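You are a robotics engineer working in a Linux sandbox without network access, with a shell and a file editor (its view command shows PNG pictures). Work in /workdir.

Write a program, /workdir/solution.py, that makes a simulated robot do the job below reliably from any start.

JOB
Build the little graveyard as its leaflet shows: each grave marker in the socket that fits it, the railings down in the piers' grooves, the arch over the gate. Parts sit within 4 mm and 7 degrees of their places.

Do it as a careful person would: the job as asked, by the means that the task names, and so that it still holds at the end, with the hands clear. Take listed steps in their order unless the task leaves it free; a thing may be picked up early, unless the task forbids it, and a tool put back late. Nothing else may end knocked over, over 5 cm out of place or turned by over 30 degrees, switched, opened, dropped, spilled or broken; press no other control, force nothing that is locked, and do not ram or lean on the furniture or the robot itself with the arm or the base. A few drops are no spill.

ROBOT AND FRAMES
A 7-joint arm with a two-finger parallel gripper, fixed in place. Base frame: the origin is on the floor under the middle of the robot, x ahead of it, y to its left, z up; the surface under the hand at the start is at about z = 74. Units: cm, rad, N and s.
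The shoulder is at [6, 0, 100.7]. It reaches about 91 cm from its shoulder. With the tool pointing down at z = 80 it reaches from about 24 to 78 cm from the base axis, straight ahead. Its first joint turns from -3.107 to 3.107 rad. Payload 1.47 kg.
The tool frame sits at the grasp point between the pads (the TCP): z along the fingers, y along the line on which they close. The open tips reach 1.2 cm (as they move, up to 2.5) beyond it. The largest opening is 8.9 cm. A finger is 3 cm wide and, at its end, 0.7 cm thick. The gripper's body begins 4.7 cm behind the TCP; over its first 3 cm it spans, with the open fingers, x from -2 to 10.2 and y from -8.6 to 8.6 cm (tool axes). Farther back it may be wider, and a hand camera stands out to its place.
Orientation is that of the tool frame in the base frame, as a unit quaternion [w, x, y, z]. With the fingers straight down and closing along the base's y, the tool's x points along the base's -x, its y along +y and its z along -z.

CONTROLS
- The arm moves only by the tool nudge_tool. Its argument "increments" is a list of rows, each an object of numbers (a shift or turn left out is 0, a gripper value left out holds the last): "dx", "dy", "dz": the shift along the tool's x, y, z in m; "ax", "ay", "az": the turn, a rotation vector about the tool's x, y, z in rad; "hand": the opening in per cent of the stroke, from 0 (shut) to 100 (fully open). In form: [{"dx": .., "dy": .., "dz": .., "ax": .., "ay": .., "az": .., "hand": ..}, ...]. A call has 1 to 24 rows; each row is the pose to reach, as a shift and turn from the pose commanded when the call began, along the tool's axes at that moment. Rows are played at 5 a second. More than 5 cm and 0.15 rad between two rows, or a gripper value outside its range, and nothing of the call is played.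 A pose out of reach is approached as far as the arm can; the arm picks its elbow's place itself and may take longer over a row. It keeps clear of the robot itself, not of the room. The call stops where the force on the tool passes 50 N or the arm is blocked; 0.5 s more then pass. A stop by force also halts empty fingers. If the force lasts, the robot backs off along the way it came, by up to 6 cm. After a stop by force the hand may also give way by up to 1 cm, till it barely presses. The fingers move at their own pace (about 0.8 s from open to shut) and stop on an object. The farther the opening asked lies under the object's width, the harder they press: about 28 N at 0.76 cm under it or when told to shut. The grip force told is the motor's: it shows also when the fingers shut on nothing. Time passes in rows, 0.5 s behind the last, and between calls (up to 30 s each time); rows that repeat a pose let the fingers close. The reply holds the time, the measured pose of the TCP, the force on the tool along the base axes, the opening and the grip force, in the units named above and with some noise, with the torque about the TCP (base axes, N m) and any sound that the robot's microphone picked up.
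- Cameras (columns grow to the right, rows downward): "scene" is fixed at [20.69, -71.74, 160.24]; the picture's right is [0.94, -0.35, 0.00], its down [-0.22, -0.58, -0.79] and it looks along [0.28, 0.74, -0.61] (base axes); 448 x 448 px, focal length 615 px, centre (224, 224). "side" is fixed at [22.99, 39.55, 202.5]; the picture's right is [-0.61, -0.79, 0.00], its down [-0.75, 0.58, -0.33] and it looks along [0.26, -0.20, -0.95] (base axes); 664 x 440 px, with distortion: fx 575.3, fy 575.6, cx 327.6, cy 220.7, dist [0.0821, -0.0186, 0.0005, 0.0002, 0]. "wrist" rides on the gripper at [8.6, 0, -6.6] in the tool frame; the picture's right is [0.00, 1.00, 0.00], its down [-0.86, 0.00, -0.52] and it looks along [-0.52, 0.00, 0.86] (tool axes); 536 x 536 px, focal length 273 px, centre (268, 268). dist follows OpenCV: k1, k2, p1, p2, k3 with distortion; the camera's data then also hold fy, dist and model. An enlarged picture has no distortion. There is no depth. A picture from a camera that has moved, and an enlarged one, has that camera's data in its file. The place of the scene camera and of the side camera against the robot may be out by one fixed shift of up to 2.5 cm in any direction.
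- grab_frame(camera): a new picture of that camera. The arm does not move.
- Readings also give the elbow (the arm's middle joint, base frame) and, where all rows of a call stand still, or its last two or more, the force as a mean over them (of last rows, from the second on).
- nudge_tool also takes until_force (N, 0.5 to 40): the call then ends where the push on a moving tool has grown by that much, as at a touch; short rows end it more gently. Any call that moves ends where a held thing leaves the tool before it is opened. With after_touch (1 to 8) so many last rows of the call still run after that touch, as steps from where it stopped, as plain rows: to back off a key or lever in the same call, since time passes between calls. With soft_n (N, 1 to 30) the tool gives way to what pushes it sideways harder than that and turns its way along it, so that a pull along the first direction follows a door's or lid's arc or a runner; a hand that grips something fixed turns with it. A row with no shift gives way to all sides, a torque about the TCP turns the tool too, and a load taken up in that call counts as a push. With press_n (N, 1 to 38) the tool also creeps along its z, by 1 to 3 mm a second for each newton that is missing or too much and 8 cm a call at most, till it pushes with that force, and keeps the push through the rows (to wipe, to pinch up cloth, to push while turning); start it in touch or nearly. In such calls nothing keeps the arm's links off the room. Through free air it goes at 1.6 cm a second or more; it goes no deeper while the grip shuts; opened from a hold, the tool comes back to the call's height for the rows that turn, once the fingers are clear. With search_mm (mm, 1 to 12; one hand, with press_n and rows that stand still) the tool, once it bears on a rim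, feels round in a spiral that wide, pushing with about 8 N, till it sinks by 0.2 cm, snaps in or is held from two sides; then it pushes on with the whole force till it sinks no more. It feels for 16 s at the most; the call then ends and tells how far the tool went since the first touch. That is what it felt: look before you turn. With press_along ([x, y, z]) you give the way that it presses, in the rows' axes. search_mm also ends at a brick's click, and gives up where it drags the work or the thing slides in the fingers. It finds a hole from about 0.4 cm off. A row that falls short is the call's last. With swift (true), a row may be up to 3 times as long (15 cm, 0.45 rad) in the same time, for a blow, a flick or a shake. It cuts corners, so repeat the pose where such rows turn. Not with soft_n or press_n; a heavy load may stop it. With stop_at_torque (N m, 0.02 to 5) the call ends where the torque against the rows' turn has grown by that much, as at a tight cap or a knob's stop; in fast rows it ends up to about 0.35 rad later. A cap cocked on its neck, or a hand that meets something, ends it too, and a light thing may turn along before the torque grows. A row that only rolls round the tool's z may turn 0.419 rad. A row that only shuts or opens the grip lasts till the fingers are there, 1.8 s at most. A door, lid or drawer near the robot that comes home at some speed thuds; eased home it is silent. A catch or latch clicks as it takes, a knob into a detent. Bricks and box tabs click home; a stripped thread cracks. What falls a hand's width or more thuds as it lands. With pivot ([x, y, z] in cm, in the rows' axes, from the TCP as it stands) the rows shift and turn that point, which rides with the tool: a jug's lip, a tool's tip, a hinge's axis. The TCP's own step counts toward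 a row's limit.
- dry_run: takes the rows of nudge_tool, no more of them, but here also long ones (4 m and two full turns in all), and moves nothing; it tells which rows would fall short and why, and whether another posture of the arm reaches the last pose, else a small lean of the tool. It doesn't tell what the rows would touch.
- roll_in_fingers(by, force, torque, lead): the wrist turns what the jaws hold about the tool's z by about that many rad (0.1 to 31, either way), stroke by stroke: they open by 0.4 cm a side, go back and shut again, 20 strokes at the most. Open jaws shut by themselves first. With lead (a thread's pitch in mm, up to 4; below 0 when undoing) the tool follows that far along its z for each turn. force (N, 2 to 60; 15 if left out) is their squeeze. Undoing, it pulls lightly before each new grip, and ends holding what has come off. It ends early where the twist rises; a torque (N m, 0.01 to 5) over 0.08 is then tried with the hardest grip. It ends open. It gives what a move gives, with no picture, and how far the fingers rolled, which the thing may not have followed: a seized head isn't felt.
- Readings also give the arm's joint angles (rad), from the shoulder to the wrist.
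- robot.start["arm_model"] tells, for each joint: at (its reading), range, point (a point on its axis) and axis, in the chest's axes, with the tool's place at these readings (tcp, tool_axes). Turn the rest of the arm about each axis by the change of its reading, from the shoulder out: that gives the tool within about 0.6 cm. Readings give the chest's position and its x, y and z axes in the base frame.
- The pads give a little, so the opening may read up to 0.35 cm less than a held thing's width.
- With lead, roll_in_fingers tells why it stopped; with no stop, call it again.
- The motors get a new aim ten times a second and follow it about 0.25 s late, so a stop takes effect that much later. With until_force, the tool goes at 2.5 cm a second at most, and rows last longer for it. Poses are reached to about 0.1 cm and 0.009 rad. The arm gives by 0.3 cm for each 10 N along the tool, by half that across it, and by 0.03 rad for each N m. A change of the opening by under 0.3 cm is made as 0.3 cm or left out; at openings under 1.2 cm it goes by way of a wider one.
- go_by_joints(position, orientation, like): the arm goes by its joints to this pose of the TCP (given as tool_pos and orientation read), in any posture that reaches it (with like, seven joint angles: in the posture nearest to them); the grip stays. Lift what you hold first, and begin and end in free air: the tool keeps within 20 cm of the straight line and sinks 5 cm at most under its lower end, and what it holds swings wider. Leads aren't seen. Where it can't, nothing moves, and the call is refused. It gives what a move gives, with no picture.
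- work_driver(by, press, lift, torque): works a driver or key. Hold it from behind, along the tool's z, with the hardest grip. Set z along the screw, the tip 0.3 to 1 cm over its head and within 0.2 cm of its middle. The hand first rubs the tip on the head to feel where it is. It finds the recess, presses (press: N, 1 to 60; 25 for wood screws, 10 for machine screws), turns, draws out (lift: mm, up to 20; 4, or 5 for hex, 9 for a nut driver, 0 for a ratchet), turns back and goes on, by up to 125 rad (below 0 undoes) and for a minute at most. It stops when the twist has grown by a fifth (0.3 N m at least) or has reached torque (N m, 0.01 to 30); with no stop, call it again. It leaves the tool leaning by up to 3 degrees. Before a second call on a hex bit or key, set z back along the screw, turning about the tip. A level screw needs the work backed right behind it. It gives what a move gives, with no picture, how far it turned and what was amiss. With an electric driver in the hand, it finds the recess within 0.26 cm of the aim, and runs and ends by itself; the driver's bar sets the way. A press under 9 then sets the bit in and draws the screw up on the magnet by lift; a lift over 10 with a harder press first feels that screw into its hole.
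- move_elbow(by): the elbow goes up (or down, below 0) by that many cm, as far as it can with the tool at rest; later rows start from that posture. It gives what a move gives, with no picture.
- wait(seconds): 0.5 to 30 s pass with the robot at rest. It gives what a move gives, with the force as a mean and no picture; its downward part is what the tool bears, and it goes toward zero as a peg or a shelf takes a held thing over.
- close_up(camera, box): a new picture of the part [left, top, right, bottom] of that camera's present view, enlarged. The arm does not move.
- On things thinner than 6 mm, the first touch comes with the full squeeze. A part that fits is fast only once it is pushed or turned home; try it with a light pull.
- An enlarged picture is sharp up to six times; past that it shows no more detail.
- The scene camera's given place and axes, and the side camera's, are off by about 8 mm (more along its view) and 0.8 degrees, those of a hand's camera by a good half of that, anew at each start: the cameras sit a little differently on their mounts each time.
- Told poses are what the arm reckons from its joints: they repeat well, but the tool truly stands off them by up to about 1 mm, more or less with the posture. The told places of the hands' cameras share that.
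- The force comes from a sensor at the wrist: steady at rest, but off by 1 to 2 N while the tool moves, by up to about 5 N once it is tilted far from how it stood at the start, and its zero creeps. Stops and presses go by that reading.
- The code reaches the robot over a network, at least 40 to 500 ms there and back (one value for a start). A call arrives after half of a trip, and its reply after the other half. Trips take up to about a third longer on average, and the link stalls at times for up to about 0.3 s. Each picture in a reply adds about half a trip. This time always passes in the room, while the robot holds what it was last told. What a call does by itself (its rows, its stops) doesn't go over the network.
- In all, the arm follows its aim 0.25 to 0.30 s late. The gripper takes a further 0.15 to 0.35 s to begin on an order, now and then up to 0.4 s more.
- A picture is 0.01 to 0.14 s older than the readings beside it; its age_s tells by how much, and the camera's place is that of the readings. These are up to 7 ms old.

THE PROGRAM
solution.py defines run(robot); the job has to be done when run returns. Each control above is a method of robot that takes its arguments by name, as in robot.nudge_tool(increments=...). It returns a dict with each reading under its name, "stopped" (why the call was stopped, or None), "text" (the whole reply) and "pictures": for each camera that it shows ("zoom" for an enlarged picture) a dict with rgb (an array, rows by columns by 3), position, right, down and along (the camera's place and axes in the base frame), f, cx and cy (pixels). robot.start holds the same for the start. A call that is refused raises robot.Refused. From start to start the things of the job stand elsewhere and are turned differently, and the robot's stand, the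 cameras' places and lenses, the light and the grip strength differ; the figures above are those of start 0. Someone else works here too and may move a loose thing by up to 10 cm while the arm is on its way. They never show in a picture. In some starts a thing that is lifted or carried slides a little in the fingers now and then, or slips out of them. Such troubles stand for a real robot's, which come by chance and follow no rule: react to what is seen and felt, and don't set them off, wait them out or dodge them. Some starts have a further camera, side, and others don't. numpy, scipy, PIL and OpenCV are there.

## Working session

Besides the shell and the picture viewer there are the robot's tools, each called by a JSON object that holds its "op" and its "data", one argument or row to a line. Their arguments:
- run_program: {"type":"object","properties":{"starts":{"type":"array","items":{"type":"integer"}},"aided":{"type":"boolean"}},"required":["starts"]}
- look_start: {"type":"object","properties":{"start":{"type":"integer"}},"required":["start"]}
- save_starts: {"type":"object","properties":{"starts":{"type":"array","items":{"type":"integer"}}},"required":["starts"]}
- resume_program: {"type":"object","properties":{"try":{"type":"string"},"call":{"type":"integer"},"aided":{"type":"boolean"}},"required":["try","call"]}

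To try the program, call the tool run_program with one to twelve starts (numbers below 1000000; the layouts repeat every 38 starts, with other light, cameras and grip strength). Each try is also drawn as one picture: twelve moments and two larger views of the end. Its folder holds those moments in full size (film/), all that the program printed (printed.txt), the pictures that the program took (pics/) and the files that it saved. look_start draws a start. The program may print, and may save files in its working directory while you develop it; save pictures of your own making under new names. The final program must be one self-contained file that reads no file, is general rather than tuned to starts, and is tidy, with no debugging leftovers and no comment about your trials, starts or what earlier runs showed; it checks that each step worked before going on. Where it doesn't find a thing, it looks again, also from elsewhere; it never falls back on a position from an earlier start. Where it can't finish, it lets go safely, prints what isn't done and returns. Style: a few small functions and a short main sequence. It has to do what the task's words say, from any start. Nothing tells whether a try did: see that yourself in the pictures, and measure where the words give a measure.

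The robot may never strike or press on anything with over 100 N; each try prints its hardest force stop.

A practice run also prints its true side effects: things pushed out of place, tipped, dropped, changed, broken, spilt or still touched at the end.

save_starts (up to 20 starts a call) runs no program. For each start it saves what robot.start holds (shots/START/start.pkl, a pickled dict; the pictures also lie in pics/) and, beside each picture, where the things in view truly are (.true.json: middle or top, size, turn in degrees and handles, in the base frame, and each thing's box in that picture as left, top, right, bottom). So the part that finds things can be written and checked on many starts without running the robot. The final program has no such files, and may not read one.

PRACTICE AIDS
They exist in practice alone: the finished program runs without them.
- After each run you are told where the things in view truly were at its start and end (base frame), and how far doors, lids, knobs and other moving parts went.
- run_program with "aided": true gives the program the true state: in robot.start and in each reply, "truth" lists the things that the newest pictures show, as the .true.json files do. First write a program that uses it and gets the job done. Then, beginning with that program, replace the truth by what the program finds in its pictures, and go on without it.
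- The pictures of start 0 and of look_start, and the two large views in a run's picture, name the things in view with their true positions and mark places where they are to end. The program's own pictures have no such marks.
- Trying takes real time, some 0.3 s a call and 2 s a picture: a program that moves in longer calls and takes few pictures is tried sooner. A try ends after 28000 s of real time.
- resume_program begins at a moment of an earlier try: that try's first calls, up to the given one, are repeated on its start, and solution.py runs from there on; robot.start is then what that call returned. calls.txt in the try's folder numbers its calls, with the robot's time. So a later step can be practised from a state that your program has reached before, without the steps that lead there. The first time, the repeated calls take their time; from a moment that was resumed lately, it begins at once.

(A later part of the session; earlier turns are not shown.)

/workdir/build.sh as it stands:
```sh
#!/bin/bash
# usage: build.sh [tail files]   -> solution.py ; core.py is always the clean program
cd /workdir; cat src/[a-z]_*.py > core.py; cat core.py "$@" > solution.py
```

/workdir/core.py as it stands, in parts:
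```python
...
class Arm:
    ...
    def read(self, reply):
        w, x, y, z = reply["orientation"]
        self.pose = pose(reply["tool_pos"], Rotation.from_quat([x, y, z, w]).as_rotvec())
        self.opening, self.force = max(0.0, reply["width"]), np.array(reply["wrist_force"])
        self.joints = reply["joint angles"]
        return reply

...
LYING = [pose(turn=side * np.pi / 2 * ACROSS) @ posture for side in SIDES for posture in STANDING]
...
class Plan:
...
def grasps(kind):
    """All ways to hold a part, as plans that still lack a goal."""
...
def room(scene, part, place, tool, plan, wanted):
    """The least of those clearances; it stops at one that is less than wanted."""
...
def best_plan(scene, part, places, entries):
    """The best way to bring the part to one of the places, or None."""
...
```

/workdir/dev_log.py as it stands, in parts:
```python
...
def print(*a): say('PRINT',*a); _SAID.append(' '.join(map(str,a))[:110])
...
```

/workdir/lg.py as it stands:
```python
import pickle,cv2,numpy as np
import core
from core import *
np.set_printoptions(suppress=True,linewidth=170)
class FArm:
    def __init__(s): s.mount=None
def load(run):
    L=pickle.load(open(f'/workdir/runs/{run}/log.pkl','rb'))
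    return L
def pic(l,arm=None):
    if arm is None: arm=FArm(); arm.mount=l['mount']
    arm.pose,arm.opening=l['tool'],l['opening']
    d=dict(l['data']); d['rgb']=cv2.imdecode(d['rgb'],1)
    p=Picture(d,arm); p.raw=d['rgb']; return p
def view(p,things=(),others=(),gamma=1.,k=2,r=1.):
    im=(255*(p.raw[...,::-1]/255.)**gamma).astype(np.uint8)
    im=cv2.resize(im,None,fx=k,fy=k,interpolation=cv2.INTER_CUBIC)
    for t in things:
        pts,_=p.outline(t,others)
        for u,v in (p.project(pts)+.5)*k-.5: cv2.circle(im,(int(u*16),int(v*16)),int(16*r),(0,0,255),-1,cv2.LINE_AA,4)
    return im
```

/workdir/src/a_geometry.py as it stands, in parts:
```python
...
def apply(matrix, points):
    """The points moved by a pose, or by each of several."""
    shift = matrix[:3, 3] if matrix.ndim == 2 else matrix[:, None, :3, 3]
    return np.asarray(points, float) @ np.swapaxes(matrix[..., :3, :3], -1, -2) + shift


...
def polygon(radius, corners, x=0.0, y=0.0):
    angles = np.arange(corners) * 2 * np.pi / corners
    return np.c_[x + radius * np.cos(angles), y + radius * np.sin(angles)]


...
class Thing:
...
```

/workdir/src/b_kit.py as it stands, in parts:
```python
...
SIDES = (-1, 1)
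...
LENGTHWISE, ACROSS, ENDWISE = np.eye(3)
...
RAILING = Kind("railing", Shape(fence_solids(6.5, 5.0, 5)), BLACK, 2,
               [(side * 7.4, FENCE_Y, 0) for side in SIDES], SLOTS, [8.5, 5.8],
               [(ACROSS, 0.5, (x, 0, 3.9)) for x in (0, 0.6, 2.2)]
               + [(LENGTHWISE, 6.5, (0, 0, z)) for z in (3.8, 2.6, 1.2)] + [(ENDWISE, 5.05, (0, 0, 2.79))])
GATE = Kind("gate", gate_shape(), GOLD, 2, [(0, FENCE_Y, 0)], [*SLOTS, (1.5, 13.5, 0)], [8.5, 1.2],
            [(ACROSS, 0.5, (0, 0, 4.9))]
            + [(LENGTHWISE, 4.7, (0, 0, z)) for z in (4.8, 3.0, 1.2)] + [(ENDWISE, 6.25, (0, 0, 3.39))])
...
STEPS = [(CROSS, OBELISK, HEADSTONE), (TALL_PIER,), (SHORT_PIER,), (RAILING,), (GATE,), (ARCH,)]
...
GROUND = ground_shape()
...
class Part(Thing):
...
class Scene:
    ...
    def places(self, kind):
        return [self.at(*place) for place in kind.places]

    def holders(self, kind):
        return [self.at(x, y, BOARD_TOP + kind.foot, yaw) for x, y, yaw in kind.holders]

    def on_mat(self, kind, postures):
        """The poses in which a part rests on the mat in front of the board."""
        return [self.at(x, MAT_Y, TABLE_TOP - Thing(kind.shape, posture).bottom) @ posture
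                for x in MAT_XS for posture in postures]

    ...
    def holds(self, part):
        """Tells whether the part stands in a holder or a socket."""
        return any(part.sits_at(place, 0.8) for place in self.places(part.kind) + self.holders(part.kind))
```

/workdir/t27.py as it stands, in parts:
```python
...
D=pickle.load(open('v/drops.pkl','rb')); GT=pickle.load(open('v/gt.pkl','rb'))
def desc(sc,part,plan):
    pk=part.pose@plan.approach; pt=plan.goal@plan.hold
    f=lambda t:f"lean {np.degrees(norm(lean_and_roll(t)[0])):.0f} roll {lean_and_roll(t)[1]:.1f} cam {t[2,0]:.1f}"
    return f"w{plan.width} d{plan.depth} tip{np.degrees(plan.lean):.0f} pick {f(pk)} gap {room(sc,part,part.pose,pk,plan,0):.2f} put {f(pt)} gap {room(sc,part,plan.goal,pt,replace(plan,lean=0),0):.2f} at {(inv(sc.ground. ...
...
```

```bash
cd /workdir && cat > t28.py <<'E'
import sys; sys.argv=['x','none']
exec(open('t27.py').read())
for s in ('21','22','28','29'):
    L=D['015_start'+s]; g,grass,n,parts=L[8]['scene']; sc=Scene(Thing(GROUND,g),grass)
    print(s,g[:3,3].round(1),[apply(inv(g),p[:3,3]).round() for n,p in parts if n=='arch'])
    for k in (RAILING,GATE):
      sc.parts=[Part(kk.shape,pl,kk) for st in STEPS[:3+(k is GATE)] for kk in st for pl in sc.places(kk)]
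      for pl in sc.on_mat(k,LYING)[:12]:
        if abs(pl[2,0])>.5: continue
        part=Part(k.shape,pl,k); sc.parts.append(part)
        out=[]
        for h in sc.holders(k):
            plan=best_plan(sc,part,[h],[1.2]); out.append(desc(sc,part,plan)[:-18] if plan else 'NONE')
        print('  ',k.name,(inv(g)@pl)[:3,3].round(),pl[:3,2].round(),out); sc.parts.pop()
E
timeout 550 python t28.py | cut -c1-330
```

```text
21 [55.8  7.  77.1] [array([18., 14., -2.])]
   railing [  0. -18.  -3.] [0. 1. 0.] ['w6.5 d0.17 tip0 pick lean 40 roll -1.2 cam -0.6 gap 0.30 put lean 50 roll 0.4 cam 0.8 gap 0.65 a', 'NONE']
   railing [  0. -18.  -3.] [-0. -1. -0.] ['NONE', 'NONE']
   railing [-10. -18.  -3.] [0. 1. 0.] ['w6.5 d0.17 tip0 pick lean 40 roll -1.0 cam -0.6 gap 0.30 put lean 50 roll 0.4 cam 0.8 gap 0.65 a', 'NONE']
   railing [-10. -18.  -3.] [-0. -1. -0.] ['NONE', 'NONE']
   railing [ 10. -18.  -3.] [0. 1. 0.] ['w6.5 d0.17 tip0 pick lean 40 roll -1.5 cam -0.6 gap 0.30 put lean 50 roll 0.4 cam 0.8 gap 0.65 a', 'NONE']
   railing [ 10. -18.  -3.] [-0. -1. -0.] ['NONE', 'NONE']
   gate [  0. -18.  -3.] [0. 1. 0.] ['w4.7 d0.17 tip0 pick lean 40 roll -1.2 cam -0.6 gap 0.31 put lean 50 roll 0.4 cam 0.8 gap 0.65 a', 'w4.7 d0.17 tip0 pick lean 40 roll -1.2 cam -0.6 gap 0.31 put lean 50 roll 0.3 cam 0.8 gap 0.6', 'NONE']
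   gate [  0. -18.  -3.] [-0. -1. -0.] ['NONE', 'NONE', 'NONE']
   gate [-10. -18.  -3.] [0. 1. 0.] ['w4.7 d0.17 tip0 pick lean 40 roll -1.0 cam -0.6 gap 0.31 put lean 50 roll 0.4 cam 0.8 gap 0.65 a', 'w4.7 d0.17 tip0 pick lean 40 roll -1.0 cam -0.6 gap 0.31 put lean 50 roll 0.3 cam 0.8 gap 0.6', 'NONE']
   gate [-10. -18.  -3.] [-0. -1. -0.] ['NONE', 'NONE', 'NONE']
   gate [ 10. -18.  -3.] [0. 1. 0.] ['w4.7 d0.17 tip0 pick lean 40 roll -1.5 cam -0.6 gap 0.31 put lean 50 roll 0.4 cam 0.8 gap 0.65 a', 'w4.7 d0.17 tip0 pick lean 40 roll -1.5 cam -0.6 gap 0.31 put lean 50 roll 0.3 cam 0.8 gap 0.6', 'NONE']
   gate [ 10. -18.  -3.] [-0. -1. -0.] ['NONE', 'NONE', 'NONE']
22 [ 55.8 -12.9  77.1] [array([22., 13., -2.])]
   railing [  0. -18.  -3.] [0. 1. 0.] ['w6.5 d0.17 tip0 pick lean 30 roll -1.8 cam -0.5 gap 0.31 put lean 60 roll 0.1 cam 0.9 gap 0.46 a', 'NONE']
   railing [  0. -18.  -3.] [-0. -1. -0.] ['NONE', 'NONE']
   railing [-10. -18.  -3.] [0. 1. 0.] ['w6.5 d0.17 tip0 pick lean 30 roll -1.5 cam -0.5 gap 0.31 put lean 60 roll 0.1 cam 0.9 gap 0.46 a', 'NONE']
   railing [-10. -18.  -3.] [-0. -1. -0.] ['NONE', 'NONE']
   railing [ 10. -18.  -3.] [0. 1. 0.] ['w6.5 d0.17 tip0 pick lean 30 roll -2.1 cam -0.5 gap 0.31 put lean 60 roll 0.1 cam 0.9 gap 0.46 a', 'NONE']
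   railing [ 10. -18.  -3.] [-0. -1. -0.] ['NONE', 'NONE']
   gate [  0. -18.  -3.] [0. 1. 0.] ['w4.7 d0.17 tip0 pick lean 30 roll -1.8 cam -0.5 gap 0.32 put lean 60 roll 0.1 cam 0.9 gap 0.65 a', 'w4.7 d0.17 tip0 pick lean 40 roll -1.8 cam -0.6 gap 0.31 put lean 50 roll -0.1 cam 0.8 gap 0.65 a', 'NONE']
   gate [  0. -18.  -3.] [-0. -1. -0.] ['NONE', 'NONE', 'NONE']
   gate [-10. -18.  -3.] [0. 1. 0.] ['w4.7 d0.17 tip0 pick lean 30 roll -1.5 cam -0.5 gap 0.32 put lean 60 roll 0.1 cam 0.9 gap 0.65 a', 'w4.7 d0.17 tip0 pick lean 40 roll -1.5 cam -0.6 gap 0.31 put lean 50 roll -0.1 cam 0.8 gap 0.65 a', 'NONE']
   gate [-10. -18.  -3.] [-0. -1. -0.] ['NONE', 'NONE', 'NONE']
   gate [ 10. -18.  -3.] [0. 1. 0.] ['w4.7 d0.17 tip0 pick lean 30 roll -2.1 cam -0.5 gap 0.32 put lean 60 roll 0.1 cam 0.9 gap 0.65 a', 'w4.7 d0.17 tip0 pick lean 40 roll -2.1 cam -0.6 gap 0.31 put lean 50 roll -0.1 cam 0.8 gap 0.65 a', 'NONE']
   gate [ 10. -18.  -3.] [-0. -1. -0.] ['NONE', 'NONE', 'NONE']
28 [55.7 -7.9 77. ] [array([12., 13., -2.])]
   railing [  0. -18.  -3.] [-0.  1.  0.] ['w6.5 d0.17 tip0 pick lean 30 roll -1.7 cam -0.5 gap 0.31 put lean 60 roll 0.2 cam 0.9 gap 0.46 a', 'NONE']
   railing [  0. -18.  -3.] [ 0. -1. -0.] ['NONE', 'NONE']
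   railing [-10. -18.  -3.] [-0.  1.  0.] ['w6.5 d0.17 tip0 pick lean 30 roll -1.4 cam -0.5 gap 0.31 put lean 60 roll 0.2 cam 0.9 gap 0.46 a', 'NONE']
   railing [-10. -18.  -3.] [ 0. -1. -0.] ['NONE', 'NONE']
   railing [ 10. -18.  -3.] [-0.  1.  0.] ['w6.5 d0.17 tip0 pick lean 30 roll -2.0 cam -0.5 gap 0.31 put lean 60 roll 0.2 cam 0.9 gap 0.46 a', 'NONE']
   railing [ 10. -18.  -3.] [ 0. -1. -0.] ['NONE', 'NONE']
   gate [  0. -18.  -3.] [-0.  1.  0.] ['w4.7 d0.17 tip0 pick lean 30 roll -1.7 cam -0.5 gap 0.32 put lean 60 roll 0.2 cam 0.9 gap 0.65 a', 'w4.7 d0.17 tip0 pick lean 40 roll -1.7 cam -0.6 gap 0.31 put lean 50 roll 0.0 cam 0.8 gap 0.65 a', 'NONE']
   gate [  0. -18.  -3.] [ 0. -1. -0.] ['NONE', 'NONE', 'NONE']
   gate [-10. -18.  -3.] [-0.  1.  0.] ['w4.7 d0.17 tip0 pick lean 30 roll -1.4 cam -0.5 gap 0.32 put lean 60 roll 0.2 cam 0.9 gap 0.65 a', 'w4.7 d0.17 tip0 pick lean 40 roll -1.4 cam -0.6 gap 0.31 put lean 50 roll 0.0 cam 0.8 gap 0.65 a', 'NONE']
   gate [-10. -18.  -3.] [ 0. -1. -0.] ['NONE', 'NONE', 'NONE']
   gate [ 10. -18.  -3.] [-0.  1.  0.] ['w4.7 d0.17 tip0 pick lean 30 roll -2.0 cam -0.5 gap 0.32 put lean 60 roll 0.2 cam 0.9 gap 0.65 a', 'w4.7 d0.17 tip0 pick lean 40 roll -2.0 cam -0.6 gap 0.31 put lean 50 roll 0.0 cam 0.8 gap 0.65 a', 'NONE']
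   gate [ 10. -18.  -3.] [ 0. -1. -0.] ['NONE', 'NONE', 'NONE']
29 [ 55.8 -13.   77. ] [array([20., 14., -2.])]
   railing [  0. -18.  -3.] [-0.  1. -0.] ['w6.5 d0.17 tip0 pick lean 30 roll -1.9 cam -0.5 gap 0.31 put lean 60 roll 0.1 cam 0.9 gap 0.46 a', 'NONE']
   railing [  0. -18.  -3.] [ 0. -1.  0.] ['NONE', 'NONE']
   railing [-10. -18.  -3.] [-0.  1. -0.] ['w6.5 d0.17 tip0 pick lean 30 roll -1.6 cam -0.5 gap 0.31 put lean 60 roll 0.1 cam 0.9 gap 0.46 a', 'NONE']
   railing [-10. -18.  -3.] [ 0. -1.  0.] ['NONE', 'NONE']
   railing [ 10. -18.  -3.] [-0.  1. -0.] ['w6.5 d0.17 tip0 pick lean 30 roll -2.1 cam -0.5 gap 0.31 put lean 60 roll 0.1 cam 0.9 gap 0.46 a', 'NONE']
   railing [ 10. -18.  -3.] [ 0. -1.  0.] ['NONE', 'NONE']
   gate [  0. -18.  -3.] [-0.  1. -0.] ['w4.7 d0.17 tip0 pick lean 30 roll -1.8 cam -0.5 gap 0.32 put lean 60 roll 0.1 cam 0.9 gap 0.65 a', 'w4.7 d0.17 tip0 pick lean 40 roll -1.8 cam -0.6 gap 0.31 put lean 50 roll -0.1 cam 0.8 gap 0.65 a', 'NONE']
   gate [  0. -18.  -3.] [ 0. -1.  0.] ['NONE', 'NONE', 'NONE']
   gate [-10. -18.  -3.] [-0.  1. -0.] ['w4.7 d0.17 tip0 pick lean 30 roll -1.5 cam -0.5 gap 0.32 put lean 60 roll 0.1 cam 0.9 gap 0.65 a', 'w4.7 d0.17 tip0 pick lean 40 roll -1.5 cam -0.6 gap 0.31 put lean 50 roll -0.1 cam 0.8 gap 0.65 a', 'NONE']
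   gate [-10. -18.  -3.] [ 0. -1.  0.] ['NONE', 'NONE', 'NONE']
   gate [ 10. -18.  -3.] [-0.  1. -0.] ['w4.7 d0.17 tip0 pick lean 30 roll -2.1 cam -0.5 gap 0.32 put lean 60 roll 0.1 cam 0.9 gap 0.65 a', 'w4.7 d0.17 tip0 pick lean 40 roll -2.1 cam -0.6 gap 0.31 put lean 50 roll -0.1 cam 0.8 gap 0.65 a', 'NONE']
   gate [ 10. -18.  -3.] [ 0. -1.  0.] ['NONE', 'NONE', 'NONE']
```

```bash
cd /workdir && cat > ed.py <<'E'
def sub(f,a,b):
    f='/workdir/src/'+[x for x in __import__('os').listdir('/workdir/src') if x.startswith(f)][0] if len(f)==1 else f
    s=open(f).read(); assert s.count(a)==1,(f,s.count(a),a); open(f,'w').write(s.replace(a,b))
E
python - <<'E'
from ed import sub
sub('b','''[(ACROSS, 1.7, (0, 0, 5.0)), (LENGTHWISE, 1.95, (0, 0, 5.0)), (ACROSS, 2.6, (0, 0, 0.6))])''',
'''[((*way, 0), width, (0, 0, z)) for first, width, z in ((1, 1.7, 5.0), (1, 2.6, 0.6), (0, 1.95, 5.0))
                for way in polygon(1, 12)[first:6:2]])''')
sub('b','for x in (0, 0.6, 2.2)]','for x in (0, -0.6, 0.6, -2.2, 2.2)]')
sub('b','''            [(ACROSS, 1.4, (x, 0, z)) for x, z in ((0, 4.4), (1.4, 4.2), (3.1, 2.8))]
            + [((0.83, 0, 0.56), 1.95, (3.0, 0, 2.75))])''','''            [(ACROSS, 1.4, (x, 0, z)) for x, z in ((0, 4.4), (-1.4, 4.2), (1.4, 4.2), (-3.1, 2.8), (3.1, 2.8))]
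            + [((0.83, 0, side * 0.56), 1.95, (side * 3.0, 0, 2.75)) for side in SIDES])''')
sub('f','''        for hold, lean in product(holds, leans):
            cost = 0.2 * rank + 0.7 * (1 / depth - 1) + 4 * abs(lean)
            found += [Plan(turn @ hold, width, depth, lean, cost) for turn in kind.turns]
''','''        cost = 0.15 * rank + 0.7 * (1 / depth - 1)
        found += [Plan(hold, width, depth, lean, cost + 4 * abs(lean)) for hold, lean in product(holds, leans)]
''')
sub('f','''    plans = [plan for plan in grasps(part.kind) if not plan.lean] if scene.holds(part) else grasps(part.kind)
    picks, goals = part.pose @ [plan.approach for plan in plans], np.reshape(places, (-1, 1, 4, 4))
    puts = goals @ [plan.hold for plan in plans]
''','''    firm = scene.holds(part)
    plans = [plan for plan in grasps(part.kind) if (part.pose @ plan.approach)[2, 2] < -0.4 and not (firm and plan.lean)]
    goals = [place @ turn for place in places for turn in part.kind.turns]
    picks = part.pose @ [plan.approach for plan in plans]
    puts = np.reshape(goals, (-1, 1, 4, 4)) @ [plan.hold for plan in plans]
''')
sub('f','room(scene, part, places[g], puts','room(scene, part, goals[g], puts')
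sub('f','goal=places[g]','goal=goals[g]')
E
./build.sh; (OMP_NUM_THREADS=1 timeout 550 python t27.py 20 21 22 23 24 25 > o1.txt 2>&1 & OMP_NUM_THREADS=1 timeout 550 python t27.py 26 27 28 29 30 31 > o2.txt 2>&1; wait); cat o1.txt o2.txt | grep -v "A w.* d1.0 tip0 pick lean 0 " | grep -v "tilt 0 " | cut -c1-130
```

```text
20 headstone tilt 90 [11.5  4.6  0.6]
     D w3.6 d0.55 tip0 pick lean 0 roll -1.1 cam -0.0 gap 0.39 put lean 0 roll 1.5 cam -0.0 gap 0.35 at [  0. -18.  -2.] 1s
     A w3.6 d0.35 tip0 pick lean 30 roll -1.6 cam -0.5 gap 0.42 put lean 60 roll 0.1 cam 0.9 gap 0.62 at [-8.  4.  0.] 0s
20 obelisk tilt 108 [-22.    4.   -0.4]
     A w1.95 d0.55 tip-10 pick lean 49 roll -1.0 cam -0.7 gap 0.21 put lean 60 roll 1.0 cam 0.9 gap 0.62 at [0. 4. 0.] 1s
21 railing tilt 32 [-15.    4.5   1.7]
     A w0.5 d1.0 tip0 pick lean 22 roll -1.2 cam -0.4 gap 0.65 put lean 10 roll 1.9 cam 0.2 gap 0.65 at [-7. -5.  0.] 1s
21 railing tilt 90 [-9.2 13.5 -0.9]
     D w5.05 d0.55 tip0 pick lean 30 roll 1.8 cam -0.5 gap 0.65 put lean 60 roll 0.3 cam 0.9 gap 0.65 at [  0. -18.   0.] 4s
     A w0.5 d1.0 tip0 pick lean 60 roll 1.9 cam 0.9 gap 0.65 put lean 30 roll -1.3 cam -0.5 gap 0.29 at [-7. -5.  0.] 10s
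21 gate tilt 122 [ -0.5 -10.2  -1. ]
     D w4.7 d0.35 tip0 pick lean 32 roll 0.2 cam 0.5 gap 0.65 put lean 0 roll 1.9 cam -0.0 gap 0.21 at [  0. -18.  -3.] 4s
     B w4.7 d0.17 tip0 pick lean 40 roll -1.2 cam -0.6 gap 0.31 put lean 50 roll 0.4 cam 0.8 gap 0.65 at [-21.  14.  -1.] 1s
21 arch tilt 29 [ 3.2 -2.4  3.5]
     A w1.95 d0.17 tip0 pick lean 27 roll -0.4 cam -0.0 gap 0.34 put lean 47 roll 0.0 cam -0.5 gap 0.32 at [ 0. -5.  9.] 5s
22 railing tilt 89 [-23.1  13.5  -1. ]
     D w5.05 d0.55 tip0 pick lean 29 roll 1.7 cam -0.5 gap 0.65 put lean 60 roll -0.5 cam 0.9 gap 0.65 at [  0. -18.   0.] 4s
     A w0.5 d0.35 tip0 pick lean 60 roll -2.1 cam 0.9 gap 0.65 put lean 30 roll -1.7 cam -0.5 gap 0.63 at [-7. -5. -0.] 11s
22 railing tilt 25 [ 4.5 -3.1  2.5]
     B w0.5 d0.55 tip0 pick lean 27 roll -1.6 cam 0.2 gap 0.45 put lean 10 roll 1.8 cam 0.2 gap 0.65 at [-22.  13.  -2.] 10s
22 gate tilt 64 [ 1.3  9.  -0.1]
     D w4.7 d0.35 tip0 pick lean 26 roll -0.1 cam -0.4 gap 0.40 put lean 0 roll 1.4 cam -0.0 gap 0.21 at [  0. -18.  -3.] 1s
     B w4.7 d0.17 tip0 pick lean 30 roll -1.8 cam -0.5 gap 0.32 put lean 60 roll 0.1 cam 0.9 gap 0.65 at [-22.  13.  -1.] 1s
     A w2.0 d0.55 tip0 pick lean 0 roll 1.7 cam 0.0 gap 0.65 put lean 0 roll 2.0 cam 0.0 gap 0.65 at [-11.  -5.  -0.] 0s
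23 tall pier tilt 90 [-20.3   9.7  -1.1]
     D w2.0 d0.55 tip0 pick lean 0 roll 1.6 cam 0.0 gap 0.40 put lean 0 roll -1.3 cam -0.0 gap 0.65 at [  0. -18.  -2.] 1s
     A w2.0 d0.55 tip0 pick lean 30 roll -1.2 cam -0.5 gap 0.52 put lean 60 roll 0.2 cam 0.9 gap 0.65 at [-4. -5. -0.] 0s
23 tall pier tilt 90 [24.9  1.4 -1.2]
     A w2.0 d0.55 tip0 pick lean 60 roll -1.6 cam 0.9 gap 0.54 put lean 30 roll 0.2 cam -0.5 gap 0.22 at [-4. -5. -0.] 1s
24 railing tilt 91 [-22.9   3.9  -1.3]
     D w5.05 d0.55 tip0 pick lean 18 roll 1.9 cam -0.3 gap 0.46 put lean 60 roll -0.2 cam 0.9 gap 0.65 at [ -0. -18.   0.] 3s
     A w0.5 d0.35 tip0 pick lean 60 roll -1.9 cam 0.9 gap 0.65 put lean 30 roll 1.3 cam -0.5 gap 0.63 at [ 7. -5.  0.] 11s
24 railing tilt 89 [ 0.4 -0.6  0.3]
     D w6.5 d0.2 tip0 pick lean 1 roll -0.1 cam -0.0 gap 0.34 put lean 0 roll 1.5 cam 0.0 gap 0.35 at [ -0. -18.  -3.] 1s
     B w6.5 d0.17 tip0 pick lean 30 roll -1.6 cam -0.5 gap 0.31 put lean 60 roll 0.3 cam 0.9 gap 0.46 at [-22.  14.  -2.] 1s
24 gate tilt 72 [ 6.4 15.6 -0.8]
     B w4.7 d1.0 tip0 pick lean 12 roll 0.9 cam -0.2 gap 0.65 put lean 60 roll 0.3 cam 0.9 gap 0.65 at [-22.  14.  -1.] 3s
25 tall pier tilt 90 [-25.   -3.7  -1.2]
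     D w2.0 d0.55 tip0 pick lean 10 roll 0.7 cam -0.2 gap 0.33 put lean 10 roll 1.5 cam -0.2 gap 0.34 at [  0. -18.  -2.] 1s
     A w2.0 d0.55 tip0 pick lean 30 roll -1.4 cam -0.5 gap 0.52 put lean 60 roll -1.6 cam 0.9 gap 0.65 at [-4. -5.  0.] 0s
25 headstone tilt 90 [31.4  9.6 -1.6]
     A w3.6 d0.35 tip0 pick lean 30 roll 2.0 cam -0.5 gap 0.44 put lean 60 roll 0.1 cam 0.9 gap 0.62 at [-8.  4.  0.] 0s
26 short pier tilt 90 [-22.5 -14.2  -2.1]
     A w2.0 d0.55 tip0 pick lean 60 roll -0.2 cam 0.9 gap 0.54 put lean 30 roll 0.9 cam -0.5 gap 0.65 at [11. -5.  0.] 1s
27 headstone tilt 90 [13.9  8.8 -0.4]
     D w6.8 d0.35 tip0 pick lean 12 roll 0.0 cam -0.2 gap 0.46 put lean 40 roll -0.3 cam 0.6 gap 0.41 at [ -0. -18.  -2.] 1s
     A w3.6 d0.35 tip0 pick lean 30 roll -1.9 cam -0.5 gap 0.42 put lean 60 roll -0.1 cam 0.9 gap 0.62 at [-8.  4.  0.] 0s
28 railing tilt 76 [-8.8 10.4 -0.3]
     D w6.5 d0.2 tip0 pick lean 14 roll -0.0 cam -0.3 gap 0.31 put lean 0 roll 1.4 cam -0.0 gap 0.35 at [  0. -18.  -3.] 6s
     B w6.5 d0.17 tip0 pick lean 30 roll -1.7 cam -0.5 gap 0.31 put lean 60 roll 0.2 cam 0.9 gap 0.46 at [-21.  14.  -2.] 1s
28 gate tilt 18 [ 0.  -4.1  3.2]
     A w0.5 d1.0 tip0 pick lean 18 roll 1.4 cam 0.0 gap 0.65 put lean 0 roll -1.8 cam 0.0 gap 0.65 at [ 0. -5.  0.] 0s
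29 railing tilt 70 [-17.6   6.5  -1. ]
     D w5.05 d0.2 tip0 pick lean 20 roll -1.4 cam 0.0 gap 0.23 put lean 0 roll -0.3 cam -0.0 gap 0.34 at [  0. -18.  -3.] 1s
     B w6.5 d0.17 tip0 pick lean 30 roll -1.9 cam -0.5 gap 0.31 put lean 60 roll 0.1 cam 0.9 gap 0.46 at [-22.  14.  -2.] 1s
29 gate tilt 90 [-5.3 17.4 -1.9]
     D w4.7 d0.35 tip0 pick lean 0 roll -1.5 cam -0.0 gap 0.23 put lean 0 roll -2.0 cam -0.0 gap 0.21 at [  0. -18.  -3.] 1s
     B w4.7 d0.17 tip0 pick lean 30 roll -1.8 cam -0.5 gap 0.32 put lean 60 roll 0.1 cam 0.9 gap 0.65 at [-22.  13.  -1.] 1s
30 railing tilt 90 [-18.7   8.   -1.9]
     B w6.5 d0.17 tip0 pick lean 30 roll -2.6 cam -0.5 gap 0.37 put lean 60 roll 0.6 cam 0.9 gap 0.46 at [-22.  14.  -2.] 1s
     A w0.5 d1.0 tip0 pick lean 20 roll -1.0 cam 0.3 gap 0.65 put lean 20 roll -1.4 cam 0.3 gap 0.50 at [ 7. -5. -0.] 1s
31 obelisk tilt 75 [-15.9  -3.3  -0. ]
     A w1.7 d0.55 tip0 pick lean 50 roll -1.2 cam 0.6 gap 0.53 put lean 30 roll -1.6 cam -0.5 gap 0.65 at [-0.  4.  0.] 1s
31 cross tilt 86 [ 17.1 -11.5  -1.2]
     A w1.0 d1.0 tip0 pick lean 56 roll -0.2 cam 0.8 gap 0.53 put lean 30 roll -1.8 cam -0.5 gap 0.65 at [8. 4. 0.] 0s
27 cross tilt 93 [27.4 -3.3 -1.5]
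     A w4.0 d0.35 tip0 pick lean 43 roll 1.3 cam -0.7 gap 0.35 put lean 50 roll -0.4 cam 0.8 gap 0.65 at [8. 4. 0.] 0s
```

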